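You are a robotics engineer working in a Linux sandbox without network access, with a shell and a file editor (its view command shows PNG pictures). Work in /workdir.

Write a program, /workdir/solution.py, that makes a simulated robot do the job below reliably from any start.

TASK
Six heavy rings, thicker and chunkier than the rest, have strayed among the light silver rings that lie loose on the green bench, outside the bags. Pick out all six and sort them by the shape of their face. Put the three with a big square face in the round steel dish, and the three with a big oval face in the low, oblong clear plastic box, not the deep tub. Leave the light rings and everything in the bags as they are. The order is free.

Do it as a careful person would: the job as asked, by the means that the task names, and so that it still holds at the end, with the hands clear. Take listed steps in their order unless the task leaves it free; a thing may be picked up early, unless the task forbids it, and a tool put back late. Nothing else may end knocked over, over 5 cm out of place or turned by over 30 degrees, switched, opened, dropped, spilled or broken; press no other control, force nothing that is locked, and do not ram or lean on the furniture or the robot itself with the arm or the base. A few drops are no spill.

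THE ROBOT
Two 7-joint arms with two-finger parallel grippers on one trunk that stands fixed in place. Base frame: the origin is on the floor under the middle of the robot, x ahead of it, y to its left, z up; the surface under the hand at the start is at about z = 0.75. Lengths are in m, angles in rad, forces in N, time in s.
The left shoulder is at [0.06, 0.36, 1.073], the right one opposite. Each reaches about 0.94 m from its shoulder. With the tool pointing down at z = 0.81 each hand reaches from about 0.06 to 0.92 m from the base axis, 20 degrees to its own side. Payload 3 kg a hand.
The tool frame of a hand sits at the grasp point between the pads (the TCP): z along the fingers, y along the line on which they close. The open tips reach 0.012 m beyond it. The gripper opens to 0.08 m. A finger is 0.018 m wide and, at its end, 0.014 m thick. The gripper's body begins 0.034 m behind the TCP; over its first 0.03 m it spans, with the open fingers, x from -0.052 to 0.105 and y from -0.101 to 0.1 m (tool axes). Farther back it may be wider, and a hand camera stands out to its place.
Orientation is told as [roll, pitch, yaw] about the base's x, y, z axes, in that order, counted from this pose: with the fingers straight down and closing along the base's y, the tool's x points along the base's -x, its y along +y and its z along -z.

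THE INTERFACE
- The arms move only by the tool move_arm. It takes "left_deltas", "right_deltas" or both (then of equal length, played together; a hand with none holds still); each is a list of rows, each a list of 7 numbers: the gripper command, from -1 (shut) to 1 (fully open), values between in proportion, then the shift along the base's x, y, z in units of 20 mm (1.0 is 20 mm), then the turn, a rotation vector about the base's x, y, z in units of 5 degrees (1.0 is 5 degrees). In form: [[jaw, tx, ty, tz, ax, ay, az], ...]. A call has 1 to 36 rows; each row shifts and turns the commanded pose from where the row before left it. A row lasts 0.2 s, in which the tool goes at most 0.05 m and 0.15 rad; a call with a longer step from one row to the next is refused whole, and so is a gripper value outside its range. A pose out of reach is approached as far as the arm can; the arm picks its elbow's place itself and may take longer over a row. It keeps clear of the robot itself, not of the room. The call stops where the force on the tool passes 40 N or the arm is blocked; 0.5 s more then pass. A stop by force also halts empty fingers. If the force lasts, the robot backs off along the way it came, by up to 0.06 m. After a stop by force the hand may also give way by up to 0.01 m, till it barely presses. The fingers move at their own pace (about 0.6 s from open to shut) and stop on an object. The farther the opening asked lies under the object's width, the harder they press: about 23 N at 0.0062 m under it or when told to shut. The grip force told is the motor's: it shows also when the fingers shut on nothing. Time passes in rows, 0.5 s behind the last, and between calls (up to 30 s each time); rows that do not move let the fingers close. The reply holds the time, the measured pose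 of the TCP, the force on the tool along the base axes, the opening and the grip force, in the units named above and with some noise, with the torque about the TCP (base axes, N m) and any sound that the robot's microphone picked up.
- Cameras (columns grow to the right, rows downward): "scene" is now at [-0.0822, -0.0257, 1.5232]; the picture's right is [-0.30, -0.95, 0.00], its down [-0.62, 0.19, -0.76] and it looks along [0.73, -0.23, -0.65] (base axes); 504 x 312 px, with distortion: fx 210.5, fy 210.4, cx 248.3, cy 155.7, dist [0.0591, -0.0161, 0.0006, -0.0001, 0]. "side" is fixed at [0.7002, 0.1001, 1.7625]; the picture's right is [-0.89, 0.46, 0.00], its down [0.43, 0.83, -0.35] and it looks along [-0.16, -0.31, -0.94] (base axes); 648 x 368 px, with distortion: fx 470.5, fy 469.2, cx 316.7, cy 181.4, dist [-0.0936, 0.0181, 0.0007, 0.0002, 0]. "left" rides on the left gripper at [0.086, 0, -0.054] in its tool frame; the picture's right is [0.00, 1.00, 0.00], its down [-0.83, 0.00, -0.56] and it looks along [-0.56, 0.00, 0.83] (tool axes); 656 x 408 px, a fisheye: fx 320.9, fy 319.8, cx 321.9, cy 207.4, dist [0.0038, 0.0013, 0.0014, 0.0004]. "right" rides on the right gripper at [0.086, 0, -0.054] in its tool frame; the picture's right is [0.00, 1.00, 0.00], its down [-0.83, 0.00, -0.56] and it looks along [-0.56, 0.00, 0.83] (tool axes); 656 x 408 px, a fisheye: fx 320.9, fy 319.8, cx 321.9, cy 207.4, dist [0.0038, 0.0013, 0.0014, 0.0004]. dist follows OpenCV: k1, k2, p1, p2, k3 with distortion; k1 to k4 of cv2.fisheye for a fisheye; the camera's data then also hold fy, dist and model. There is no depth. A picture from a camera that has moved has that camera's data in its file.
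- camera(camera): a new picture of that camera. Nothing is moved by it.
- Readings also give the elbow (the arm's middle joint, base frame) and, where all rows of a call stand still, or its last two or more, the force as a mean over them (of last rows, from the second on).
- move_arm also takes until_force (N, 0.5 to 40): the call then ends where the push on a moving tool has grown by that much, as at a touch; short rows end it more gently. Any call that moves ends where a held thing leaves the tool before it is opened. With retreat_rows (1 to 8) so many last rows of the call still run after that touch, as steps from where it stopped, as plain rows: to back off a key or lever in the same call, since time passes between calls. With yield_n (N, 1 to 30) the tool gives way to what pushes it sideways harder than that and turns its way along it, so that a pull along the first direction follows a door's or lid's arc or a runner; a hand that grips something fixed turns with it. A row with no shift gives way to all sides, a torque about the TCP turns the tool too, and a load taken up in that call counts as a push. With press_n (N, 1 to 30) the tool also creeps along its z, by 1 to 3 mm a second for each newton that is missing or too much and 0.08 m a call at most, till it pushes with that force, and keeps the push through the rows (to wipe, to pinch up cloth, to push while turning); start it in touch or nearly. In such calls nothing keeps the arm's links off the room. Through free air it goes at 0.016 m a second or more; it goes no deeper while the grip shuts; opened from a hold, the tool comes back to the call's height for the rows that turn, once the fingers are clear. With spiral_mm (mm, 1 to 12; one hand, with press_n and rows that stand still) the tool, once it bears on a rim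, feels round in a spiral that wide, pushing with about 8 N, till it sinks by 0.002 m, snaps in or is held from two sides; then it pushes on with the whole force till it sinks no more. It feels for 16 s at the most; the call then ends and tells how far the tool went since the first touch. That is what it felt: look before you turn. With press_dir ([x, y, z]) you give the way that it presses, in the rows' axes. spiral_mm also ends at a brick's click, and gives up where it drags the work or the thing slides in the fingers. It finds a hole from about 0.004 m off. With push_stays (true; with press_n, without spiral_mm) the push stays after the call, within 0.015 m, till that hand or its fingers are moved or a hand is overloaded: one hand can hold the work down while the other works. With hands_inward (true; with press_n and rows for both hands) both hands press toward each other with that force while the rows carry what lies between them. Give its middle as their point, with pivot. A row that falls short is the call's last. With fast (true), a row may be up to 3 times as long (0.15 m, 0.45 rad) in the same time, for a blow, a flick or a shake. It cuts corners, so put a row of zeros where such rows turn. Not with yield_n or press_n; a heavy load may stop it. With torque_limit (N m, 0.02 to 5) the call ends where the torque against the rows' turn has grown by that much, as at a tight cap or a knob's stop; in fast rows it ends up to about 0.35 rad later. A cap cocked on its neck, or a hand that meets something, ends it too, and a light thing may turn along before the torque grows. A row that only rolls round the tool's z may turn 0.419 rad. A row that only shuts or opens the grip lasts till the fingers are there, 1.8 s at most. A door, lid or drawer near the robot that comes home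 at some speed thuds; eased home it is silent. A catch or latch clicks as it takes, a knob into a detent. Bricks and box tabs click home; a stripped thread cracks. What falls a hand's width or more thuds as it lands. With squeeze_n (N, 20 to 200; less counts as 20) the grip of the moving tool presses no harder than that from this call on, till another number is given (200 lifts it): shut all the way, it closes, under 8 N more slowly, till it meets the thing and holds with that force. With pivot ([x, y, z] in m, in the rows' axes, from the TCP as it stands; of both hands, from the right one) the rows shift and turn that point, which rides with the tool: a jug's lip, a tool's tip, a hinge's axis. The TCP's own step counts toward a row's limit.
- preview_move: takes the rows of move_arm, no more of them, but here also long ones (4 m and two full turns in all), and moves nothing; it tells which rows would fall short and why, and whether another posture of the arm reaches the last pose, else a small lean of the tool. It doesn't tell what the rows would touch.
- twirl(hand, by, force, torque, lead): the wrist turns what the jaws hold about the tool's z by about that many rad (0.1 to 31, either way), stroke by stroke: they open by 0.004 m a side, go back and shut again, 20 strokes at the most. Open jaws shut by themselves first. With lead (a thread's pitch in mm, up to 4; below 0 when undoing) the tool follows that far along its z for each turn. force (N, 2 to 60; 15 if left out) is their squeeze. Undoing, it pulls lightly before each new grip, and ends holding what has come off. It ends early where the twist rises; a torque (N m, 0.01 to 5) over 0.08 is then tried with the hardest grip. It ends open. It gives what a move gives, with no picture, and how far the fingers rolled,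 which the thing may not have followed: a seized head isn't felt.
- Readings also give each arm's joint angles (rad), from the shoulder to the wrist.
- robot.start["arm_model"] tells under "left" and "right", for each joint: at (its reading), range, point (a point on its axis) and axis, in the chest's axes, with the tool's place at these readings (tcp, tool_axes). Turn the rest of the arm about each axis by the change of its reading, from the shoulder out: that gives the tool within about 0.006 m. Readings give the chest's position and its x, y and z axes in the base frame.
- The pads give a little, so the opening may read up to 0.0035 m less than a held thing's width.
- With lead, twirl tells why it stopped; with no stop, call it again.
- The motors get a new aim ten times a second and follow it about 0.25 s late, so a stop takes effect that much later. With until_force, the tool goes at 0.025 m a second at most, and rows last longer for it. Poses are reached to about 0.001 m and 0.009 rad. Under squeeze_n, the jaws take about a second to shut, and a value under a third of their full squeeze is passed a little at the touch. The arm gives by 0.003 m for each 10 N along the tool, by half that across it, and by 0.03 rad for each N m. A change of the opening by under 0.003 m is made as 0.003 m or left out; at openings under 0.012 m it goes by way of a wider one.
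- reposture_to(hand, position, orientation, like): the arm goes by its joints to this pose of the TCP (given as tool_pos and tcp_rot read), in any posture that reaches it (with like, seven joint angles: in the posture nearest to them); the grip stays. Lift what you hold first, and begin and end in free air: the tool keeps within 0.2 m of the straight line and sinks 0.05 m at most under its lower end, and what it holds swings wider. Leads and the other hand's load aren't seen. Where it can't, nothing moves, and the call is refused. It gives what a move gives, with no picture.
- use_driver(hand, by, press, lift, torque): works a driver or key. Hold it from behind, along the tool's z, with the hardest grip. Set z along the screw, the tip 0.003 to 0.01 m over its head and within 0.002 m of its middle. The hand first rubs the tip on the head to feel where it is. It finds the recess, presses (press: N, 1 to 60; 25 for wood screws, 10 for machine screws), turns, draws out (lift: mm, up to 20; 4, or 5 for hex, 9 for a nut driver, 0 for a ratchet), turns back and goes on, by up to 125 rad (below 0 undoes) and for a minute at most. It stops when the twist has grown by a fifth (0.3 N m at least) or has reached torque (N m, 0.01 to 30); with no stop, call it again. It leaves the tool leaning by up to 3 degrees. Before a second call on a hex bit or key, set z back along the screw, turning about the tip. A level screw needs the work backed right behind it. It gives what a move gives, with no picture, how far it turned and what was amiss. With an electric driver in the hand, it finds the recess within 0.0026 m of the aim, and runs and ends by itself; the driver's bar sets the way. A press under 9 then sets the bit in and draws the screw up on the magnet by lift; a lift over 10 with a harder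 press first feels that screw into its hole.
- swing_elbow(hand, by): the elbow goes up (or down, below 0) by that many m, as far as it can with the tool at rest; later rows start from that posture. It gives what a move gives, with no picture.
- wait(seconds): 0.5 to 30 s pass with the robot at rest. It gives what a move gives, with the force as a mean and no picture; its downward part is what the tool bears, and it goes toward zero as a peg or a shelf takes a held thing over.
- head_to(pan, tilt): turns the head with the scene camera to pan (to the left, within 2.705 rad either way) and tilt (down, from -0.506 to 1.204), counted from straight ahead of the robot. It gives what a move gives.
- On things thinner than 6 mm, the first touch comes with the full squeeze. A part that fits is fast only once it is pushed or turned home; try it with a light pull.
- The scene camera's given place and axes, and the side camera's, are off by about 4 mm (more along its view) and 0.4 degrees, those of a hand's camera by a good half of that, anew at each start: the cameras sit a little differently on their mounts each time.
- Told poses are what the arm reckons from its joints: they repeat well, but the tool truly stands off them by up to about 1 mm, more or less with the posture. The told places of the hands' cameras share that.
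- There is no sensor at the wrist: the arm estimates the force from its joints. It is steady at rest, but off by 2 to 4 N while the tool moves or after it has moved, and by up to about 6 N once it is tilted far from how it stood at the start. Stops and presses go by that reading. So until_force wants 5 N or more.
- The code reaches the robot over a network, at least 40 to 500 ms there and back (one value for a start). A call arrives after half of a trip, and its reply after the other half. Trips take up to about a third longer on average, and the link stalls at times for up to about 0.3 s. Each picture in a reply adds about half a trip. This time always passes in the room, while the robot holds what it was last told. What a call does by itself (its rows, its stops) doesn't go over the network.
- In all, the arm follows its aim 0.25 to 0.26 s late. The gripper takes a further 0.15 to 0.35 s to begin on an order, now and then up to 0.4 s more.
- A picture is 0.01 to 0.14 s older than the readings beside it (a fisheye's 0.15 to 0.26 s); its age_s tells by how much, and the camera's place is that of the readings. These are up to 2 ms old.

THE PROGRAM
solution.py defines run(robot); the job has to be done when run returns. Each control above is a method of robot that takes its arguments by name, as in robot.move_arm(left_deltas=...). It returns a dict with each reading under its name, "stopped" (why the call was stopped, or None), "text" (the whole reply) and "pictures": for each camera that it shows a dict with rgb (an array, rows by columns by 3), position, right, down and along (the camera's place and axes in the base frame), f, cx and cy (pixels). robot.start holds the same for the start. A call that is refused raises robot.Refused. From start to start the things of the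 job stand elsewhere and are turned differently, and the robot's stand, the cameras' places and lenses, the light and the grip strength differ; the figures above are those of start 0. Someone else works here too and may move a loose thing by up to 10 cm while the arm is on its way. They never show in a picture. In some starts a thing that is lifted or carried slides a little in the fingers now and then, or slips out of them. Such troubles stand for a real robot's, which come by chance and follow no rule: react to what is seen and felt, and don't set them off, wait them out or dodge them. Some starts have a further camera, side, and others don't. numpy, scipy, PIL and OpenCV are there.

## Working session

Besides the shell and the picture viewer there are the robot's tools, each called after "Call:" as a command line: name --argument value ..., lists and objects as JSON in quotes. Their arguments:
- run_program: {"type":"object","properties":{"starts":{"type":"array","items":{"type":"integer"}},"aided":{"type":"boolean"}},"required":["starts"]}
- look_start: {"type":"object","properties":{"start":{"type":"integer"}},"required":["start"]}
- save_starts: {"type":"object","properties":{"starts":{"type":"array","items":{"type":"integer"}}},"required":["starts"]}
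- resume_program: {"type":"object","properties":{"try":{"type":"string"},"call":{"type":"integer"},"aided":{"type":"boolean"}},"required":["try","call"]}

Start 0 reads:
time_s: 0.0
left_tool_pos: [0.4059, 0.0622, 1.0724]
left_tcp_rot: [0.0, -0.001, 0.0]
left_ft_force: [0.0, 0.0, 0.0]
left_wrist_torque: [0.0, 0.0, 0.0]
left_grip_width: 0.08
left_finger_force: 0.1
left_joint angles: [0.557, -0.276, 0.147, 2.365, 0.045, 1.049, 0.675]
left_elbow: [0.047, 0.3539, 1.399]
right_tool_pos: [0.4603, -0.3097, 1.1044]
right_tcp_rot: [0.0, 0.0, 0.0]
right_ft_force: [0.0, 0.0, 0.0]
right_wrist_torque: [0.0, 0.0, 0.0]
right_grip_width: 0.08
right_finger_force: 0.0
right_joint angles: [0.03, -0.469, 0.086, 2.459, 0.042, 1.152, 0.087]
right_elbow: [-0.0101, -0.355, 1.392]
chest position: [-0.0001, -0.0003, 1.073]
chest axes: [[1.0, 0.0004, 0.0], [-0.0004, 1.0, 0.0], [0.0, 0.0, 1.0]]
head pan, tilt: [-0.304, 0.702]
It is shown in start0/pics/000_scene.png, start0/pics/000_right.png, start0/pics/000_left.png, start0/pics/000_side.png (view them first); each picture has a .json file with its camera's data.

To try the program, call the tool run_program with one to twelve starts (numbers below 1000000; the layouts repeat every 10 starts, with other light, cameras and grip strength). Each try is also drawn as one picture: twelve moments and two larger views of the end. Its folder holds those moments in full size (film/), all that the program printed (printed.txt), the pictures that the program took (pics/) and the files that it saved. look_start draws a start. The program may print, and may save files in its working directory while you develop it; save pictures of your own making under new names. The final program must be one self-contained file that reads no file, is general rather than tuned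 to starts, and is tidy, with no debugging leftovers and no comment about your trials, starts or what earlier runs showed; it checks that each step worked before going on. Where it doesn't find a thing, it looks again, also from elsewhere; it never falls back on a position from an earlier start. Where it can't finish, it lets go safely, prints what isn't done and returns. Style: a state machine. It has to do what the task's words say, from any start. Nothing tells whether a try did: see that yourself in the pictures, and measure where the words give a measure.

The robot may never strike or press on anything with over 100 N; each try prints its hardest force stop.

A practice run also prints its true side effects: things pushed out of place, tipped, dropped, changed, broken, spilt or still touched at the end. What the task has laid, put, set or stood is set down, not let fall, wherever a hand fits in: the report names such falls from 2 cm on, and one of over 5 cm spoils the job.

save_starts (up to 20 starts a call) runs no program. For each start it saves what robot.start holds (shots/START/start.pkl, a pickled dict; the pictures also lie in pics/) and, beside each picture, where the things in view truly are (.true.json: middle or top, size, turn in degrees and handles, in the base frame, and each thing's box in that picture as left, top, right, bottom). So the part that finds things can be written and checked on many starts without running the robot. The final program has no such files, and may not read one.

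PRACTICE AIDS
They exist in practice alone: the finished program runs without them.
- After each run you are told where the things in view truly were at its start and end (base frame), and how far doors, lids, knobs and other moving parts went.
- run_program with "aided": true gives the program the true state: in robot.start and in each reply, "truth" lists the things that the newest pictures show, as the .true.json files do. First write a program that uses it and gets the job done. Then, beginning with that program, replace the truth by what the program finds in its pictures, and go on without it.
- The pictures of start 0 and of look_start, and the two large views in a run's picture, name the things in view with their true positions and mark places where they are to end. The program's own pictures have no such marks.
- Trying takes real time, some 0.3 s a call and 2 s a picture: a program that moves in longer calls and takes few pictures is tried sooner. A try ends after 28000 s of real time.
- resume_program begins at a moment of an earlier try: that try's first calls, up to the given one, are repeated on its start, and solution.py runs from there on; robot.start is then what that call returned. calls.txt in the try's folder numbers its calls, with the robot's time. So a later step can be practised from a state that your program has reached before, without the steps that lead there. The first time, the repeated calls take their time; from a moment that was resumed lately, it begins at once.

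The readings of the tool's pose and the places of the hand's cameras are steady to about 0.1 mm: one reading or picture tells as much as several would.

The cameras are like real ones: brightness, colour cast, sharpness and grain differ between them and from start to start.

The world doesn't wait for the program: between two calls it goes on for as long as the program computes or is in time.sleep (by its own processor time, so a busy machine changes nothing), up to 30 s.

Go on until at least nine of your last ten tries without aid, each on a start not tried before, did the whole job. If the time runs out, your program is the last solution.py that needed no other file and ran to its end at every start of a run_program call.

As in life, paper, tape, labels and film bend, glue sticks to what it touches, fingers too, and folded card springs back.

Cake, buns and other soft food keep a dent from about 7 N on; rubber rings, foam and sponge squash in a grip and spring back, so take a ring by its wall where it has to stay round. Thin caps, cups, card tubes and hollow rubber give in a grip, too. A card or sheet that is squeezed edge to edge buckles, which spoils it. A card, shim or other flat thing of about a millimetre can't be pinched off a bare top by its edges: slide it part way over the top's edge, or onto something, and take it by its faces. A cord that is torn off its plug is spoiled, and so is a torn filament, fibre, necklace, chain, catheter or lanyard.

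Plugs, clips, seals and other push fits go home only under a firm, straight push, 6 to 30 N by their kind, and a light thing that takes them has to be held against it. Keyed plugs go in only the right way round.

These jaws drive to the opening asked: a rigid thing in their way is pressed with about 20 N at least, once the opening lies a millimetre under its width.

```bash
cd /workdir; ls -laR . | head -50; cat start0/pics/*.json; nproc; free -g; python3 -c "import cv2, numpy, scipy; print(cv2.__version__, numpy.__version__, scipy.__version__)"; pip list 2>/dev/null
```

```text
.:
total 16
drwxr-xr-x  4 agent agent 4096 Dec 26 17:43 .
drwxr-xr-x 22 root  root  4096 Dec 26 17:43 ..
drwxr-xr-x  2 agent agent 4096 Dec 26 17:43 pics
drwxr-xr-x  3 agent agent 4096 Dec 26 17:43 start0

./pics:
total 8
drwxr-xr-x 2 agent agent 4096 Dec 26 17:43 .
drwxr-xr-x 4 agent agent 4096 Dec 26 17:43 ..

./start0:
total 12
drwxr-xr-x 3 agent agent 4096 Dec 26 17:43 .
drwxr-xr-x 4 agent agent 4096 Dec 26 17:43 ..
drwxr-xr-x 2 agent agent 4096 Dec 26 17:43 pics

./start0/pics:
total 1452
drwxr-xr-x 2 agent agent   4096 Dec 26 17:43 .
drwxr-xr-x 3 agent agent   4096 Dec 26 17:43 ..
-rw-r--r-- 1 agent agent    269 Jan  1  1970 000_left.json
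-rw-r--r-- 1 agent agent 438657 Jan  1  1970 000_left.png
-rw-r--r-- 1 agent agent    271 Jan  1  1970 000_right.json
-rw-r--r-- 1 agent agent 437707 Jan  1  1970 000_right.png
-rw-r--r-- 1 agent agent    280 Jan  1  1970 000_scene.json
-rw-r--r-- 1 agent agent 224946 Jan  1  1970 000_scene.png
-rw-r--r-- 1 agent agent    272 Jan  1  1970 000_side.json
-rw-r--r-- 1 agent agent 355237 Jan  1  1970 000_side.png
{"position": [0.3205, 0.0625, 1.1272], "right": [-0.0013, 1.0, 0.0001], "down": [0.8263, 0.001, 0.5633], "along": [0.5633, 0.0009, -0.8263], "f": 320.9, "cx": 321.9, "cy": 207.4, "fy": 319.8, "dist": [0.0038, 0.0013, 0.0014, 0.0004], "model": "fisheye", "age_s": 0.222}{"position": [0.3743, -0.3105, 1.1594], "right": [-0.0014, 1.0, 0.0005], "down": [0.8261, 0.0009, 0.5635], "along": [0.5635, 0.0012, -0.8261], "f": 320.9, "cx": 321.9, "cy": 207.4, "fy": 319.8, "dist": [0.0038, 0.0013, 0.0014, 0.0004], "model": "fisheye", "age_s": 0.206}{"position": [-0.0822, -0.0257, 1.5232], "right": [-0.2993, -0.9542, 0.0], "down": [-0.6159, 0.1932, -0.7638], "along": [0.7288, -0.2286, -0.6454], "f": 210.5, "cx": 248.3, "cy": 155.7, "fy": 210.4, "dist": [0.0591, -0.0161, 0.0006, -0.0001, 0], "model": "radial", "age_s": 0.038}{"position": [0.7002, 0.1001, 1.7625], "right": [-0.8857, 0.4643, 0.0], "down": [0.4349, 0.8297, -0.35], "along": [-0.1625, -0.31, -0.9368], "f": 470.5, "cx": 316.7, "cy": 181.4, "fy": 469.2, "dist": [-0.0936, 0.0181, 0.0007, 0.0002, 0], "model": "radial", "age_s": 0.024}2
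               total        used        free      shared  buff/cache   available
Mem:               3           0           3           0           0           3
Swap:              0           0           0
4.12.0 2.3.5 1.16.1
```

View /workdir/start0/pics/000_scene.png

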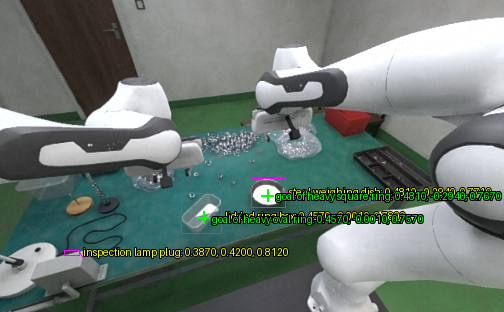

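View /workdir/start0/pics/000_right.png

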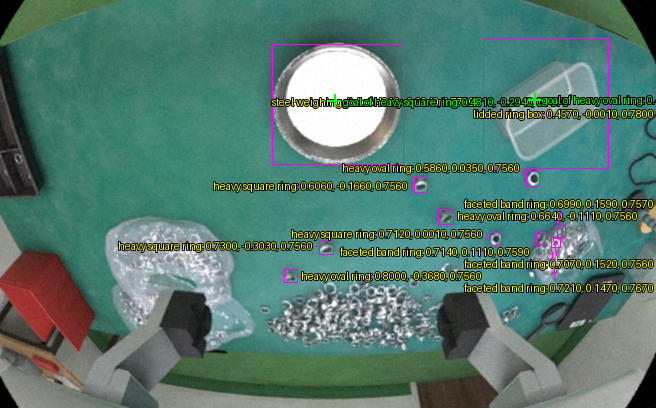

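View /workdir/start0/pics/000_left.png

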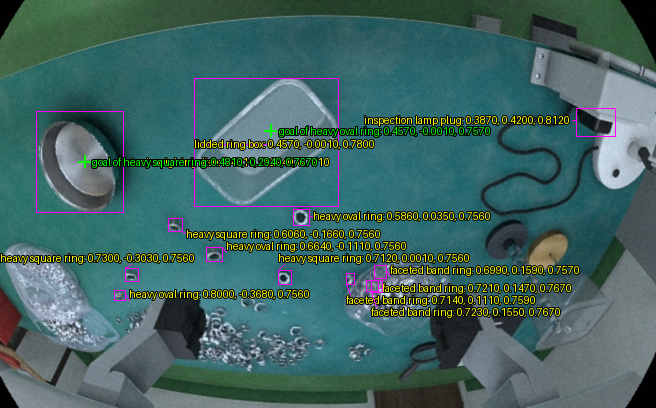

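View /workdir/start0/pics/000_side.png

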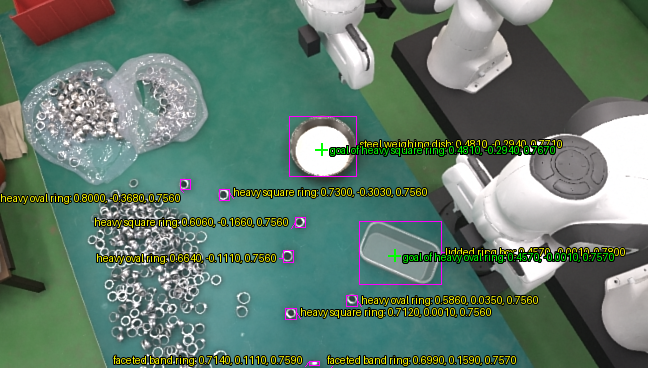

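Call:
save_starts --starts '[0,1,2,3,4,5,6,7,8,9,10,11,12,13,14,15,16,17,18,19]'

```text
shots/0: start.pkl, pics/000_scene.true.json, pics/000_right.true.json, pics/000_left.true.json, pics/000_side.true.json
shots/1: start.pkl, pics/000_scene.true.json, pics/000_right.true.json, pics/000_left.true.json, pics/000_side.true.json
shots/2: start.pkl, pics/000_scene.true.json, pics/000_right.true.json, pics/000_left.true.json, pics/000_side.true.json
shots/3: start.pkl, pics/000_scene.true.json, pics/000_right.true.json, pics/000_left.true.json, pics/000_side.true.json
shots/4: start.pkl, pics/000_scene.true.json, pics/000_right.true.json, pics/000_left.true.json, pics/000_side.true.json
shots/5: start.pkl, pics/000_scene.true.json, pics/000_right.true.json, pics/000_left.true.json, pics/000_side.true.json
shots/6: start.pkl, pics/000_scene.true.json, pics/000_right.true.json, pics/000_left.true.json, pics/000_side.true.json
shots/7: start.pkl, pics/000_scene.true.json, pics/000_right.true.json, pics/000_left.true.json, pics/000_side.true.json
shots/8: start.pkl, pics/000_scene.true.json, pics/000_right.true.json, pics/000_left.true.json, pics/000_side.true.json
shots/9: start.pkl, pics/000_scene.true.json, pics/000_right.true.json, pics/000_left.true.json, pics/000_side.true.json
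shots/10: start.pkl, pics/000_scene.true.json, pics/000_right.true.json, pics/000_left.true.json, pics/000_side.true.json
shots/11: start.pkl, pics/000_scene.true.json, pics/000_right.true.json, pics/000_left.true.json, pics/000_side.true.json
shots/12: start.pkl, pics/000_scene.true.json, pics/000_right.true.json, pics/000_left.true.json, pics/000_side.true.json
shots/13: start.pkl, pics/000_scene.true.json, pics/000_right.true.json, pics/000_left.true.json, pics/000_side.true.json
shots/14: start.pkl, pics/000_scene.true.json, pics/000_right.true.json, pics/000_left.true.json, pics/000_side.true.json
shots/15: start.pkl, pics/000_scene.true.json, pics/000_right.true.json, pics/000_left.true.json, pics/000_side.true.json
shots/16: start.pkl, pics/000_scene.true.json, pics/000_right.true.json, pics/000_left.true.json, pics/000_side.true.json
shots/17: start.pkl, pics/000_scene.true.json, pics/000_right.true.json, pics/000_left.true.json, pics/000_side.true.json
shots/18: start.pkl, pics/000_scene.true.json, pics/000_right.true.json, pics/000_left.true.json, pics/000_side.true.json
shots/19: start.pkl, pics/000_scene.true.json, pics/000_right.true.json, pics/000_left.true.json, pics/000_side.true.json
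```

```bash
cd /workdir; ls shots/0 shots/0/pics; cat shots/0/pics/000_right.true.json; echo; python3 -c "
import pickle
s=pickle.load(open('shots/0/start.pkl','rb'))
for k,v in s.items():
    if k=='pictures':
        for c,p in v.items():
            print(c,{a:(b if a!='rgb' else b.shape) for a,b in p.items()})
    else: print(k,':',v)
"
```

```text
shots/0:
pics
start.pkl

shots/0/pics:
000_left.json
000_left.png
000_left.true.json
000_right.json
000_right.png
000_right.true.json
000_scene.json
000_scene.png
000_scene.true.json
000_side.json
000_side.png
000_side.true.json
{"time_s": 0.0, "things": [{"name": "heavy square ring", "centre": [0.73, -0.303, 0.756], "size": [0.023, 0.023, 0.015], "yaw": -140.0, "tilt": 9, "foot_top_z": [0.747, 0.765], "box": [319, 240, 333, 254]}, {"name": "steel weighing dish", "centre": [0.481, -0.294, 0.771], "size": [0.15, 0.146, 0.042], "yaw": -121.0, "tilt": 0, "foot_top_z": [0.75, 0.792], "box": [272, 44, 403, 164]}, {"name": "heavy square ring", "centre": [0.606, -0.166, 0.756], "size": [0.021, 0.021, 0.015], "yaw": -177.0, "tilt": 10, "foot_top_z": [0.747, 0.765], "box": [414, 177, 427, 192]}, {"name": "heavy square ring", "centre": [0.712, 0.001, 0.756], "size": [0.02, 0.02, 0.015], "yaw": 20.0, "tilt": 11, "foot_top_z": [0.747, 0.765], "box": [489, 232, 501, 245]}, {"name": "heavy oval ring", "centre": [0.8, -0.368, 0.756], "size": [0.023, 0.022, 0.016], "yaw": -151.0, "tilt": 11, "foot_top_z": [0.746, 0.767], "box": [284, 269, 297, 282]}, {"name": "lidded ring box", "centre": [0.457, -0.001, 0.78], "size": [0.162, 0.09, 0.061], "yaw": 129.0, "tilt": 0, "foot_top_z": [0.75, 0.811], "box": [483, 38, 608, 168]}, {"name": "heavy oval ring", "centre": [0.664, -0.111, 0.756], "size": [0.024, 0.023, 0.016], "yaw": -126.0, "tilt": 11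, "foot_top_z": [0.746, 0.767], "box": [438, 209, 453, 224]}, {"name": "heavy oval ring", "centre": [0.586, 0.035, 0.756], "size": [0.022, 0.021, 0.016], "yaw": 30.0, "tilt": 12, "foot_top_z": [0.746, 0.767], "box": [526, 171, 539, 186]}, {"name": "faceted band ring", "centre": [0.699, 0.159, 0.757], "size": [0.021, 0.02, 0.006], "yaw": -83.0, "tilt": 28, "foot_top_z": [0.748, 0.767], "box": [557, 225, 565, 237]}, {"name": "faceted band ring", "centre": [0.714, 0.111, 0.759], "size": [0.019, 0.018, 0.006], "yaw": -20.0, "tilt": 90, "foot_top_z": [0.746, 0.772], "box": [536, 232, 545, 244]}, {"name": "inspection lamp plug", "centre": [0.387, 0.42, 0.812], "size": [0.036, 0.04, 0.043], "yaw": 90.0, "tilt": 90, "foot_top_z": [0.792, 0.832]}, {"name": "faceted band ring", "centre": [0.707, 0.152, 0.756], "size": [0.02, 0.019, 0.006], "yaw": -31.0, "tilt": 160, "foot_top_z": [0.75, 0.762], "box": [553, 228, 561, 238]}, {"name": "faceted band ring", "centre": [0.721, 0.147, 0.767], "size": [0.019, 0.018, 0.006], "yaw": -58.0, "tilt": 39, "foot_top_z": [0.757, 0.778], "box": [551, 237, 560, 247]}, {"name": "faceted band ring", "centre": [0.723, 0.155, 0.767], "size": [0.019, 0.018, 0.006], "yaw": 132.0, "tilt": 128, "foot_top_z": [0.755, 0.779]}]}
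stopped : None
text : time_s: 0.0
left_tool_pos: [0.4059, 0.0622, 1.0724]
left_tcp_rot: [0.0, -0.001, 0.0]
left_ft_force: [0.0, 0.0, 0.0]
left_wrist_torque: [0.0, 0.0, 0.0]
left_grip_width: 0.08
left_finger_force: 0.1
left_joint angles: [0.557, -0.276, 0.147, 2.365, 0.045, 1.049, 0.675]
left_elbow: [0.047, 0.3539, 1.399]
right_tool_pos: [0.4603, -0.3097, 1.1044]
right_tcp_rot: [0.0, 0.0, 0.0]
right_ft_force: [0.0, 0.0, 0.0]
right_wrist_torque: [0.0, 0.0, 0.0]
right_grip_width: 0.08
right_finger_force: 0.0
right_joint angles: [0.03, -0.469, 0.086, 2.459, 0.042, 1.152, 0.087]
right_elbow: [-0.0101, -0.355, 1.392]
chest position: [-0.0001, -0.0003, 1.073]
chest axes: [[1.0, 0.0004, 0.0], [-0.0004, 1.0, 0.0], [0.0, 0.0, 1.0]]
head pan, tilt: [-0.304, 0.702]
time_s : 0.0
left_tool_pos : [0.4059, 0.0622, 1.0724]
left_tcp_rot : [0.0, -0.001, 0.0]
left_ft_force : [0.0, 0.0, 0.0]
left_wrist_torque : [0.0, 0.0, 0.0]
left_grip_width : 0.08
left_finger_force : 0.1
left_joint angles : [0.557, -0.276, 0.147, 2.365, 0.045, 1.049, 0.675]
left_elbow : [0.047, 0.3539, 1.399]
right_tool_pos : [0.4603, -0.3097, 1.1044]
right_tcp_rot : [0.0, 0.0, 0.0]
right_ft_force : [0.0, 0.0, 0.0]
right_wrist_torque : [0.0, 0.0, 0.0]
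right_grip_width : 0.08
right_finger_force : 0.0
right_joint angles : [0.03, -0.469, 0.086, 2.459, 0.042, 1.152, 0.087]
right_elbow : [-0.0101, -0.355, 1.392]
chest position : [-0.0001, -0.0003, 1.073]
chest axes : [[1.0, 0.0004, 0.0], [-0.0004, 1.0, 0.0], [0.0, 0.0, 1.0]]
head pan, tilt : [-0.304, 0.702]
scene {'position': array([-0.0822, -0.0257,  1.5232]), 'right': array([-0.2993, -0.9542,  0.    ]), 'down': array([-0.6159,  0.1932, -0.7638]), 'along': array([ 0.7288, -0.2286, -0.6454]), 'f': 210.5, 'cx': 248.3, 'cy': 155.7, 'fy': 210.4, 'dist': array([ 0.0591, -0.0161,  0.0006, -0.0001,  0.    ]), 'model': 'radial', 'age_s': 0.038, 'rgb': (312, 504, 3)}
right {'position': array([ 0.3743, -0.3105,  1.1594]), 'right': array([-1.4e-03,  1.0e+00,  5.0e-04]), 'down': array([0.8261, 0.0009, 0.5635]), 'along': array([ 0.5635,  0.0012, -0.8261]), 'f': 320.9, 'cx': 321.9, 'cy': 207.4, 'fy': 319.8, 'dist': array([0.0038, 0.0013, 0.0014, 0.0004]), 'model': 'fisheye', 'age_s': 0.206, 'rgb': (408, 656, 3)}
left {'position': array([0.3205, 0.0625, 1.1272]), 'right': array([-1.3e-03,  1.0e+00,  1.0e-04]), 'down': array([0.8263, 0.001 , 0.5633]), 'along': array([ 0.5633,  0.0009, -0.8263]), 'f': 320.9, 'cx': 321.9, 'cy': 207.4, 'fy': 319.8, 'dist': array([0.0038, 0.0013, 0.0014, 0.0004]), 'model': 'fisheye', 'age_s': 0.222, 'rgb': (408, 656, 3)}
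side {'position': array([0.7002, 0.1001, 1.7625]), 'right': array([-0.8857,  0.4643,  0.    ]), 'down': array([ 0.4349,  0.8297, -0.35  ]), 'along': array([-0.1625, -0.31  , -0.9368]), 'f': 470.5, 'cx': 316.7, 'cy': 181.4, 'fy': 469.2, 'dist': array([-0.0936,  0.0181,  0.0007,  0.0002,  0.    ]), 'model': 'radial', 'age_s': 0.024, 'rgb': (368, 648, 3)}
arm_model : {'left': {'at': [0.55711, -0.27489, 0.14608, 2.3651, 0.04555, 1.04894, 0.67527], 'range': [[-2.86234, 2.86234], [-1.72788, 1.72788], [-2.86234, 2.86234], [0.10472, 3.03687], [-2.86234, 2.86234], [-0.57596, 3.12414], [-3.64774, 2.07694]], 'point': [[0.06, 0.36, 0.0], [0.06, 0.36, 0.0], [-0.0128, 0.4054, 0.3041], [0.0475, 0.3536, 0.3263], [0.3371, 0.117, 0.2063], [0.3371, 0.117, 0.2063], [0.4058, 0.0619, 0.0994]], 'axis': [[0.0, 0.0, -1.0], [0.5288, 0.8488, 0.0], [0.2304, -0.1436, -0.9624], [0.6421, 0.7656, 0.0395], [-0.6767, 0.5418, 0.4984], [0.625, 0.7806, 0.0001], [-0.0002, 0.0001, 1.0]], 'slides': [False, False, False, False, False, False, False], 'tcp': [0.4058, 0.0619, -0.0006], 'tool_axes': [[-1.0, -0.0001, -0.0002], [-0.0001, 1.0, -0.0001], [0.0002, -0.0001, -1.0]]}, 'right': {'at': [0.0295, -0.47019, 0.08517, 2.45865, 0.04206, 1.15139, 0.08796], 'range': [[-2.86234, 2.86234], [-1.72788, 1.72788], [-2.86234, 2.86234], [0.10472, 3.03687], [-2.86234, 2.86234], [-0.57596, 3.12414], [-3.64774, 2.07694]], 'point': [[0.06, -0.36, 0.0], [0.06, -0.36, 0.0], [-0.0831, -0.3642, 0.2817], [-0.0101, -0.355, 0.3189], [0.3725, -0.3177, 0.2381], [0.3725, -0.3177, 0.2381], [0.4602, -0.3099, 0.1312]], 'axis': [[0.0, 0.0, 1.0], [-0.0295, 0.9996, 0.0], [-0.4529, -0.0134, 0.8915], [-0.1052, 0.9937, -0.0385], [0.91, 0.0806, -0.4066], [-0.0882, 0.9961, -0.0001], [0.0006, -0.0001, -1.0]], 'slides': [False, False, False, False, False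, False, False], 'tcp': [0.4602, -0.3099, 0.0312], 'tool_axes': [[-1.0, -0.0004, -0.0006], [-0.0004, 1.0, -0.0001], [0.0006, -0.0001, -1.0]]}}
```

```bash
cd /workdir; cat > summ.py <<'E'
import pickle, json, glob, sys
import numpy as np
def things(n):
    T={}
    for f in glob.glob(f'shots/{n}/pics/*.true.json'):
        for t in json.load(open(f))['things']:
            T[(t['name'],tuple(t['centre']))]=t
    return sorted(T.values(),key=lambda t:t['name'])
if __name__=='__main__':
  for n in map(int,sys.argv[1:]):
    s=pickle.load(open(f'shots/{n}/start.pkl','rb'))
    print('START',n,s['left_tool_pos'],s['right_tool_pos'],s['head pan, tilt'],s['chest position'],list(s['pictures']), {c:(p['rgb'].shape[:2],p['f'],p['model']) for c,p in s['pictures'].items()})
    for t in things(n):
        if 'faceted' in t['name']: continue
        print('   ',t['name'],t['centre'],t['size'],t['yaw'],t['tilt'],t['foot_top_z'])
E
python3 summ.py 0 1 2 3 4 5 6 7 8 9 10 11
```

```text
START 0 [0.4059, 0.0622, 1.0724] [0.4603, -0.3097, 1.1044] [-0.304, 0.702] [-0.0001, -0.0003, 1.073] ['scene', 'right', 'left', 'side'] {'scene': ((312, 504), 210.5, 'radial'), 'right': ((408, 656), 320.9, 'fisheye'), 'left': ((408, 656), 320.9, 'fisheye'), 'side': ((368, 648), 470.5, 'radial')}
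    heavy oval ring [0.8, -0.368, 0.756] [0.023, 0.022, 0.016] -151.0 11 [0.746, 0.767]
    heavy oval ring [0.664, -0.111, 0.756] [0.024, 0.023, 0.016] -126.0 11 [0.746, 0.767]
    heavy oval ring [0.586, 0.035, 0.756] [0.022, 0.021, 0.016] 30.0 12 [0.746, 0.767]
    heavy square ring [0.73, -0.303, 0.756] [0.023, 0.023, 0.015] -140.0 9 [0.747, 0.765]
    heavy square ring [0.606, -0.166, 0.756] [0.021, 0.021, 0.015] -177.0 10 [0.747, 0.765]
    heavy square ring [0.712, 0.001, 0.756] [0.02, 0.02, 0.015] 20.0 11 [0.747, 0.765]
    inspection lamp plug [0.387, 0.42, 0.812] [0.036, 0.04, 0.043] 90.0 90 [0.792, 0.832]
    lidded ring box [0.457, -0.001, 0.78] [0.162, 0.09, 0.061] 129.0 0 [0.75, 0.811]
    steel weighing dish [0.481, -0.294, 0.771] [0.15, 0.146, 0.042] -121.0 0 [0.75, 0.792]
START 1 [0.6438, 0.0183, 1.0463] [0.3985, -0.3418, 1.1045] [-0.211, 0.679] [-0.0, 0.0001, 1.0731] ['scene', 'right', 'left', 'side'] {'scene': ((312, 504), 232.9, 'radial'), 'right': ((408, 656), 320.9, 'fisheye'), 'left': ((408, 656), 320.9, 'fisheye'), 'side': ((368, 648), 470.5, 'radial')}
    heavy oval ring [0.651, -0.319, 0.756] [0.023, 0.022, 0.016] -158.0 11 [0.746, 0.767]
    heavy oval ring [0.811, -0.425, 0.756] [0.024, 0.023, 0.016] 9.0 11 [0.746, 0.767]
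    heavy oval ring [0.754, 0.053, 0.756] [0.022, 0.021, 0.016] 92.0 12 [0.746, 0.767]
    heavy square ring [0.845, -0.353, 0.756] [0.023, 0.023, 0.015] -82.0 9 [0.747, 0.765]
    heavy square ring [0.77, -0.244, 0.756] [0.021, 0.021, 0.015] 162.0 10 [0.747, 0.765]
    heavy square ring [0.668, -0.252, 0.756] [0.02, 0.02, 0.015] -83.0 11 [0.747, 0.765]
    lidded ring box [0.597, 0.166, 0.78] [0.162, 0.09, 0.061] 98.0 0 [0.75, 0.811]
    steel weighing dish [0.556, -0.465, 0.771] [0.15, 0.146, 0.042] -133.0 0 [0.75, 0.792]
START 2 [0.5176, 0.0365, 1.0396] [0.528, -0.4218, 1.085] [-0.391, 0.757] [0.0001, -0.0001, 1.073] ['scene', 'right', 'left', 'side'] {'scene': ((312, 504), 256.8, 'radial'), 'right': ((408, 656), 320.9, 'fisheye'), 'left': ((408, 656), 320.9, 'fisheye'), 'side': ((368, 648), 358.0, 'radial')}
    heavy oval ring [0.649, -0.057, 0.756] [0.023, 0.022, 0.016] 23.0 11 [0.746, 0.767]
    heavy oval ring [0.785, -0.374, 0.756] [0.024, 0.023, 0.016] 53.0 11 [0.746, 0.767]
    heavy oval ring [0.623, -0.25, 0.756] [0.022, 0.021, 0.016] 91.0 12 [0.746, 0.767]
    heavy square ring [0.62, -0.414, 0.756] [0.023, 0.023, 0.015] -143.0 9 [0.747, 0.765]
    heavy square ring [0.786, -0.291, 0.756] [0.021, 0.021, 0.015] -137.0 10 [0.747, 0.765]
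    heavy square ring [0.776, -0.171, 0.756] [0.02, 0.02, 0.015] -162.0 11 [0.747, 0.765]
    lidded ring box [0.484, 0.041, 0.78] [0.162, 0.09, 0.061] 53.0 0 [0.75, 0.811]
    steel weighing dish [0.417, -0.428, 0.771] [0.15, 0.146, 0.042] 89.0 0 [0.75, 0.792]
START 3 [0.4076, 0.0485, 1.0785] [0.4025, -0.4024, 1.0964] [-0.129, 0.864] [-0.0, 0.0002, 1.073] ['scene', 'right', 'left', 'side'] {'scene': ((312, 504), 245.3, 'radial'), 'right': ((408, 656), 320.9, 'fisheye'), 'left': ((408, 656), 320.9, 'fisheye'), 'side': ((368, 648), 356.7, 'radial')}
    heavy oval ring [0.76, -0.384, 0.756] [0.023, 0.022, 0.016] -10.0 11 [0.746, 0.767]
    heavy oval ring [0.793, -0.044, 0.756] [0.024, 0.023, 0.016] -85.0 11 [0.746, 0.767]
    heavy oval ring [0.59, -0.091, 0.756] [0.022, 0.021, 0.016] 49.0 12 [0.746, 0.767]
    heavy square ring [0.721, -0.343, 0.756] [0.023, 0.023, 0.015] -99.0 9 [0.747, 0.765]
    heavy square ring [0.533, -0.402, 0.756] [0.021, 0.021, 0.015] 111.0 10 [0.747, 0.765]
    heavy square ring [0.529, -0.35, 0.756] [0.02, 0.02, 0.015] 44.0 11 [0.747, 0.765]
    lidded ring box [0.457, 0.069, 0.78] [0.162, 0.09, 0.061] 170.0 0 [0.75, 0.811]
    steel weighing dish [0.388, -0.355, 0.771] [0.15, 0.146, 0.042] -114.0 0 [0.75, 0.792]
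START 4 [0.4061, 0.0605, 1.0748] [0.5247, -0.3756, 1.0843] [-0.307, 1.045] [-0.0001, 0.0001, 1.0731] ['scene', 'right', 'left', 'side'] {'scene': ((312, 504), 245.4, 'radial'), 'right': ((408, 656), 320.9, 'fisheye'), 'left': ((408, 656), 320.9, 'fisheye'), 'side': ((368, 648), 441.8, 'radial')}
    heavy oval ring [0.554, -0.421, 0.756] [0.023, 0.022, 0.016] 134.0 11 [0.746, 0.767]
    heavy oval ring [0.628, -0.1, 0.756] [0.024, 0.023, 0.016] -29.0 11 [0.746, 0.767]
    heavy oval ring [0.536, -0.231, 0.756] [0.022, 0.021, 0.016] -43.0 12 [0.746, 0.767]
    heavy square ring [0.702, -0.196, 0.756] [0.023, 0.023, 0.015] -151.0 9 [0.747, 0.765]
    heavy square ring [0.603, 0.035, 0.756] [0.021, 0.021, 0.015] -61.0 10 [0.747, 0.765]
    heavy square ring [0.615, -0.142, 0.756] [0.02, 0.02, 0.015] -10.0 11 [0.747, 0.765]
    inspection lamp plug [0.337, 0.37, 0.812] [0.036, 0.04, 0.043] 90.0 90 [0.792, 0.832]
    lidded ring box [0.353, 0.122, 0.78] [0.162, 0.09, 0.061] 45.0 0 [0.75, 0.811]
    steel weighing dish [0.417, -0.313, 0.771] [0.15, 0.146, 0.042] 167.0 0 [0.75, 0.792]
START 5 [0.6326, 0.1106, 1.089] [0.4827, -0.2589, 1.0816] [-0.183, 1.045] [-0.0, -0.0001, 1.0728] ['scene', 'right', 'left', 'side'] {'scene': ((312, 504), 191.5, 'radial'), 'right': ((408, 656), 320.9, 'fisheye'), 'left': ((408, 656), 320.9, 'fisheye'), 'side': ((368, 648), 339.4, 'radial')}
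    heavy oval ring [0.69, -0.085, 0.756] [0.023, 0.022, 0.016] 151.0 11 [0.746, 0.767]
    heavy oval ring [0.675, -0.029, 0.756] [0.024, 0.023, 0.016] -75.0 11 [0.746, 0.767]
    heavy oval ring [0.759, -0.009, 0.756] [0.022, 0.021, 0.016] 77.0 12 [0.746, 0.767]
    heavy square ring [0.703, -0.235, 0.756] [0.023, 0.023, 0.015] 35.0 9 [0.747, 0.765]
    heavy square ring [0.671, -0.295, 0.756] [0.021, 0.021, 0.015] 80.0 10 [0.747, 0.765]
    heavy square ring [0.632, -0.099, 0.756] [0.02, 0.02, 0.015] -153.0 11 [0.747, 0.765]
    lidded ring box [0.456, 0.099, 0.78] [0.162, 0.09, 0.061] 141.0 0 [0.75, 0.811]
    steel weighing dish [0.382, -0.253, 0.771] [0.15, 0.146, 0.042] 145.0 0 [0.75, 0.792]
START 6 [0.5942, 0.1481, 1.0721] [0.5672, -0.2931, 1.0534] [0.164, 0.787] [-0.0, 0.0001, 1.0731] ['scene', 'right', 'left', 'side'] {'scene': ((312, 504), 231.4, 'radial'), 'right': ((408, 656), 320.9, 'fisheye'), 'left': ((408, 656), 320.9, 'fisheye'), 'side': ((368, 648), 470.5, 'radial')}
    heavy oval ring [0.742, -0.251, 0.756] [0.023, 0.022, 0.016] -154.0 11 [0.746, 0.767]
    heavy oval ring [0.794, -0.205, 0.756] [0.024, 0.023, 0.016] -75.0 11 [0.746, 0.767]
    heavy oval ring [0.828, -0.069, 0.756] [0.022, 0.021, 0.016] -102.0 12 [0.746, 0.767]
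    heavy square ring [0.723, -0.082, 0.756] [0.023, 0.023, 0.015] -116.0 9 [0.747, 0.765]
    heavy square ring [0.721, 0.106, 0.756] [0.021, 0.021, 0.015] 69.0 10 [0.747, 0.765]
    heavy square ring [0.764, -0.002, 0.756] [0.02, 0.02, 0.015] -4.0 11 [0.747, 0.765]
    lidded ring box [0.578, 0.133, 0.78] [0.162, 0.09, 0.061] 67.0 0 [0.75, 0.811]
    steel weighing dish [0.473, -0.245, 0.771] [0.15, 0.146, 0.042] -34.0 0 [0.75, 0.792]
START 7 [0.6006, -0.0194, 1.0236] [0.4525, -0.3873, 1.0867] [-0.279, 0.956] [-0.0, 0.0001, 1.0731] ['scene', 'right', 'left', 'side'] {'scene': ((312, 504), 196.1, 'radial'), 'right': ((408, 656), 320.9, 'fisheye'), 'left': ((408, 656), 320.9, 'fisheye'), 'side': ((368, 648), 419.5, 'radial')}
    heavy oval ring [0.802, -0.4, 0.756] [0.023, 0.022, 0.016] 53.0 11 [0.746, 0.767]
    heavy oval ring [0.645, -0.212, 0.756] [0.024, 0.023, 0.016] 146.0 11 [0.746, 0.767]
    heavy oval ring [0.71, -0.255, 0.756] [0.022, 0.021, 0.016] 175.0 12 [0.746, 0.767]
    heavy square ring [0.774, -0.348, 0.756] [0.023, 0.023, 0.015] -71.0 9 [0.747, 0.765]
    heavy square ring [0.601, -0.382, 0.756] [0.021, 0.021, 0.015] -42.0 10 [0.747, 0.765]
    heavy square ring [0.582, -0.221, 0.756] [0.02, 0.02, 0.015] 102.0 11 [0.747, 0.765]
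    lidded ring box [0.553, 0.133, 0.78] [0.162, 0.09, 0.061] 8.0 0 [0.75, 0.811]
    small signet ring [0.786, -0.074, 0.753] [0.027, 0.024, 0.01] -45.0 8 [0.746, 0.76]
    steel weighing dish [0.379, -0.351, 0.771] [0.15, 0.146, 0.042] -4.0 0 [0.75, 0.792]
START 8 [0.4822, 0.0515, 1.0302] [0.4508, -0.3199, 1.0613] [-0.482, 0.81] [-0.0, 0.0, 1.073] ['scene', 'right', 'left', 'side'] {'scene': ((312, 504), 242.5, 'radial'), 'right': ((408, 656), 320.9, 'fisheye'), 'left': ((408, 656), 320.9, 'fisheye'), 'side': ((368, 648), 353.1, 'radial')}
    heavy oval ring [0.744, -0.155, 0.756] [0.023, 0.022, 0.016] -12.0 11 [0.746, 0.767]
    heavy oval ring [0.642, 0.037, 0.756] [0.024, 0.023, 0.016] -20.0 11 [0.746, 0.767]
    heavy oval ring [0.747, -0.198, 0.756] [0.022, 0.021, 0.016] -53.0 12 [0.746, 0.767]
    heavy square ring [0.645, -0.329, 0.756] [0.023, 0.023, 0.015] 153.0 9 [0.747, 0.765]
    heavy square ring [0.74, -0.091, 0.756] [0.021, 0.021, 0.015] -78.0 10 [0.747, 0.765]
    heavy square ring [0.732, -0.295, 0.756] [0.02, 0.02, 0.015] -155.0 11 [0.747, 0.765]
    lidded ring box [0.484, 0.051, 0.78] [0.162, 0.09, 0.061] -49.0 0 [0.75, 0.811]
    steel weighing dish [0.428, -0.451, 0.771] [0.15, 0.146, 0.042] 140.0 0 [0.75, 0.792]
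START 9 [0.5482, 0.2071, 1.0227] [0.5087, -0.1666, 1.0234] [-0.063, 1.068] [0.0, -0.0, 1.0731] ['scene', 'right', 'left', 'side'] {'scene': ((312, 504), 185.0, 'radial'), 'right': ((408, 656), 320.9, 'fisheye'), 'left': ((408, 656), 320.9, 'fisheye'), 'side': ((368, 648), 427.2, 'radial')}
    heavy oval ring [0.623, -0.305, 0.756] [0.023, 0.022, 0.016] -173.0 11 [0.746, 0.767]
    heavy oval ring [0.586, 0.161, 0.756] [0.024, 0.023, 0.016] 15.0 11 [0.746, 0.767]
    heavy oval ring [0.7, -0.114, 0.756] [0.022, 0.021, 0.016] 52.0 12 [0.746, 0.767]
    heavy square ring [0.713, 0.021, 0.756] [0.023, 0.023, 0.015] 60.0 9 [0.747, 0.765]
    heavy square ring [0.645, 0.035, 0.756] [0.021, 0.021, 0.015] 158.0 10 [0.747, 0.765]
    heavy square ring [0.704, -0.042, 0.756] [0.02, 0.02, 0.015] -174.0 11 [0.747, 0.765]
    lidded ring box [0.427, 0.197, 0.78] [0.162, 0.09, 0.061] -147.0 0 [0.75, 0.811]
    steel weighing dish [0.484, -0.006, 0.771] [0.15, 0.146, 0.042] 11.0 0 [0.75, 0.792]
START 10 [0.6541, 0.1467, 1.1093] [0.5086, -0.3507, 1.0251] [-0.257, 0.829] [0.0001, 0.0001, 1.0731] ['scene', 'right', 'left', 'side'] {'scene': ((312, 504), 213.3, 'radial'), 'right': ((408, 656), 320.9, 'fisheye'), 'left': ((408, 656), 320.9, 'fisheye'), 'side': ((368, 648), 445.8, 'radial')}
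    heavy oval ring [0.8, -0.369, 0.756] [0.023, 0.022, 0.016] -151.0 11 [0.746, 0.767]
    heavy oval ring [0.664, -0.111, 0.756] [0.024, 0.023, 0.016] -126.0 11 [0.746, 0.767]
    heavy oval ring [0.586, 0.034, 0.756] [0.022, 0.021, 0.016] 30.0 12 [0.746, 0.767]
    heavy square ring [0.73, -0.304, 0.756] [0.023, 0.023, 0.015] -140.0 9 [0.747, 0.765]
    heavy square ring [0.606, -0.166, 0.756] [0.021, 0.021, 0.015] -177.0 10 [0.747, 0.765]
    heavy square ring [0.712, 0.001, 0.756] [0.02, 0.02, 0.015] 20.0 11 [0.747, 0.765]Traceback (most recent call last):
  File "/workdir/summ.py", line 15, in <module>
    print('   ',t['name'],t['centre'],t['size'],t['yaw'],t['tilt'],t['foot_top_z'])
                                      ~^^^^^^^^
KeyError: 'size'
```

```bash
cd /workdir; sed -i "s/t\['centre'\],t\['size'\],t\['yaw'\],t\['tilt'\],t\['foot_top_z'\]/t.get('centre'),t.get('size'),t.get('yaw'),t.get('tilt'),t.get('foot_top_z')/" summ.py; python3 summ.py 10 11 12 13 14 15 16 17 18 19 | grep -v heavy
python3 - <<'E'
import pickle, numpy as np, cv2
for cam in ['side','left','right','scene']:
  for blk in range(2):
    ims=[]
    for n in range(blk*10,blk*10+10):
        s=pickle.load(open(f'shots/{n}/start.pkl','rb'))
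        im=s['pictures'][cam]['rgb'][:,:,::-1].copy()
        cv2.putText(im,str(n),(5,25),0,1,(0,255,255),2)
        ims.append(im)
    ims+= [np.zeros_like(ims[0])]*2
    M=np.vstack([np.hstack(ims[i*3:i*3+3]) for i in range(4)])
    cv2.imwrite(f'pics/m_{cam}_{blk}.png',M)
E
```

```text
START 10 [0.6541, 0.1467, 1.1093] [0.5086, -0.3507, 1.0251] [-0.257, 0.829] [0.0001, 0.0001, 1.0731] ['scene', 'right', 'left', 'side'] {'scene': ((312, 504), 213.3, 'radial'), 'right': ((408, 656), 320.9, 'fisheye'), 'left': ((408, 656), 320.9, 'fisheye'), 'side': ((368, 648), 445.8, 'radial')}
    lamp shade [0.647, 0.48, 1.136] None None None None
    lidded ring box [0.457, -0.001, 0.78] [0.162, 0.09, 0.061] 129.0 0 [0.75, 0.811]
    steel weighing dish [0.481, -0.294, 0.771] [0.15, 0.146, 0.042] -121.0 0 [0.75, 0.792]
START 11 [0.4088, 0.0334, 1.0763] [0.3566, -0.3692, 1.0246] [-0.232, 0.67] [-0.0001, 0.0, 1.073] ['scene', 'right', 'left', 'side'] {'scene': ((312, 504), 216.1, 'radial'), 'right': ((408, 656), 320.9, 'fisheye'), 'left': ((408, 656), 320.9, 'fisheye'), 'side': ((368, 648), 384.8, 'radial')}
    lidded ring box [0.597, 0.166, 0.78] [0.162, 0.09, 0.061] 98.0 0 [0.75, 0.811]
    steel weighing dish [0.556, -0.465, 0.771] [0.15, 0.146, 0.042] -133.0 0 [0.75, 0.792]
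START 12 [0.5906, 0.0044, 1.0789] [0.4579, -0.4647, 1.0598] [-0.072, 0.838] [0.0002, 0.0, 1.073] ['scene', 'right', 'left', 'side'] {'scene': ((312, 504), 228.3, 'radial'), 'right': ((408, 656), 320.9, 'fisheye'), 'left': ((408, 656), 320.9, 'fisheye'), 'side': ((368, 648), 361.0, 'radial')}
    lidded ring box [0.484, 0.041, 0.78] [0.162, 0.09, 0.061] 53.0 0 [0.75, 0.811]
    steel weighing dish [0.417, -0.428, 0.771] [0.15, 0.146, 0.042] 89.0 0 [0.75, 0.792]
START 13 [0.5307, 0.0103, 1.0281] [0.4822, -0.5016, 1.0735] [-0.321, 0.855] [0.0001, -0.0, 1.0731] ['scene', 'right', 'left', 'side'] {'scene': ((312, 504), 246.1, 'radial'), 'right': ((408, 656), 320.9, 'fisheye'), 'left': ((408, 656), 320.9, 'fisheye'), 'side': ((368, 648), 327.7, 'radial')}
    lidded ring box [0.457, 0.069, 0.78] [0.162, 0.09, 0.061] 170.0 0 [0.75, 0.811]
    steel weighing dish [0.388, -0.355, 0.771] [0.15, 0.146, 0.042] -114.0 0 [0.75, 0.792]
START 14 [0.4061, 0.0604, 1.0765] [0.4758, -0.3333, 1.1247] [-0.093, 1.018] [-0.0001, 0.0, 1.073] ['scene', 'right', 'left', 'side'] {'scene': ((312, 504), 257.2, 'radial'), 'right': ((408, 656), 320.9, 'fisheye'), 'left': ((408, 656), 320.9, 'fisheye'), 'side': ((368, 648), 448.0, 'radial')}
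    inspection lamp plug [0.337, 0.37, 0.812] [0.036, 0.04, 0.043] 90.0 90 [0.792, 0.832]
    lidded ring box [0.353, 0.122, 0.78] [0.162, 0.09, 0.061] 45.0 0 [0.75, 0.811]
    steel weighing dish [0.417, -0.313, 0.771] [0.15, 0.146, 0.042] 167.0 0 [0.75, 0.792]
START 15 [0.5476, 0.1035, 1.093] [0.6022, -0.3367, 1.0559] [-0.302, 0.922] [0.0002, 0.0002, 1.0729] ['scene', 'right', 'left', 'side'] {'scene': ((312, 504), 192.1, 'radial'), 'right': ((408, 656), 320.9, 'fisheye'), 'left': ((408, 656), 320.9, 'fisheye'), 'side': ((368, 648), 382.8, 'radial')}
    lidded ring box [0.456, 0.099, 0.78] [0.162, 0.09, 0.061] 141.0 0 [0.75, 0.811]
    small signet ring [0.784, -0.295, 0.753] [0.026, 0.023, 0.01] 31.0 172 [0.746, 0.76]
    steel weighing dish [0.382, -0.253, 0.771] [0.15, 0.146, 0.042] 145.0 0 [0.75, 0.792]
START 16 [0.6655, 0.1633, 1.0827] [0.4866, -0.2292, 1.0883] [-0.082, 0.932] [-0.0, 0.0, 1.0728] ['scene', 'right', 'left', 'side'] {'scene': ((312, 504), 220.7, 'radial'), 'right': ((408, 656), 320.9, 'fisheye'), 'left': ((408, 656), 320.9, 'fisheye'), 'side': ((368, 648), 470.5, 'radial')}
    lidded ring box [0.578, 0.133, 0.78] [0.162, 0.09, 0.061] 67.0 0 [0.75, 0.811]
    steel weighing dish [0.473, -0.245, 0.771] [0.15, 0.146, 0.042] -34.0 0 [0.75, 0.792]
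START 17 [0.5943, -0.0359, 1.0503] [0.4551, -0.3725, 1.0555] [-0.412, 0.976] [-0.0, 0.0001, 1.0731] ['scene', 'right', 'left', 'side'] {'scene': ((312, 504), 206.5, 'radial'), 'right': ((408, 656), 320.9, 'fisheye'), 'left': ((408, 656), 320.9, 'fisheye'), 'side': ((368, 648), 416.9, 'radial')}
    lidded ring box [0.553, 0.133, 0.78] [0.162, 0.09, 0.061] 8.0 0 [0.75, 0.811]
    small signet ring [0.786, -0.074, 0.753] [0.027, 0.024, 0.01] -45.0 8 [0.746, 0.76]
    small signet ring [0.801, -0.051, 0.753] [0.026, 0.023, 0.01] -69.0 8 [0.746, 0.76]
    steel weighing dish [0.379, -0.351, 0.771] [0.15, 0.146, 0.042] -4.0 0 [0.75, 0.792]
START 18 [0.4069, 0.0525, 1.0682] [0.406, -0.361, 1.1146] [-0.333, 0.873] [0.0001, 0.0002, 1.0731] ['scene', 'right', 'left', 'side'] {'scene': ((312, 504), 251.2, 'radial'), 'right': ((408, 656), 320.9, 'fisheye'), 'left': ((408, 656), 320.9, 'fisheye'), 'side': ((368, 648), 470.5, 'radial')}
    lidded ring box [0.484, 0.051, 0.78] [0.162, 0.09, 0.061] -49.0 0 [0.75, 0.811]
    steel weighing dish [0.428, -0.451, 0.771] [0.15, 0.146, 0.042] 140.0 0 [0.75, 0.792]
START 19 [0.5605, 0.2192, 1.0819] [0.5402, -0.222, 1.075] [-0.29, 1.019] [0.0002, 0.0001, 1.073] ['scene', 'right', 'left', 'side'] {'scene': ((312, 504), 206.2, 'radial'), 'right': ((408, 656), 320.9, 'fisheye'), 'left': ((408, 656), 320.9, 'fisheye'), 'side': ((368, 648), 335.7, 'radial')}
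    lamp shade [0.647, 0.53, 1.136] None None None None
    lidded ring box [0.427, 0.197, 0.78] [0.162, 0.09, 0.061] -147.0 0 [0.75, 0.811]
    steel weighing dish [0.484, -0.006, 0.771] [0.15, 0.146, 0.042] 11.0 0 [0.75, 0.792]
```

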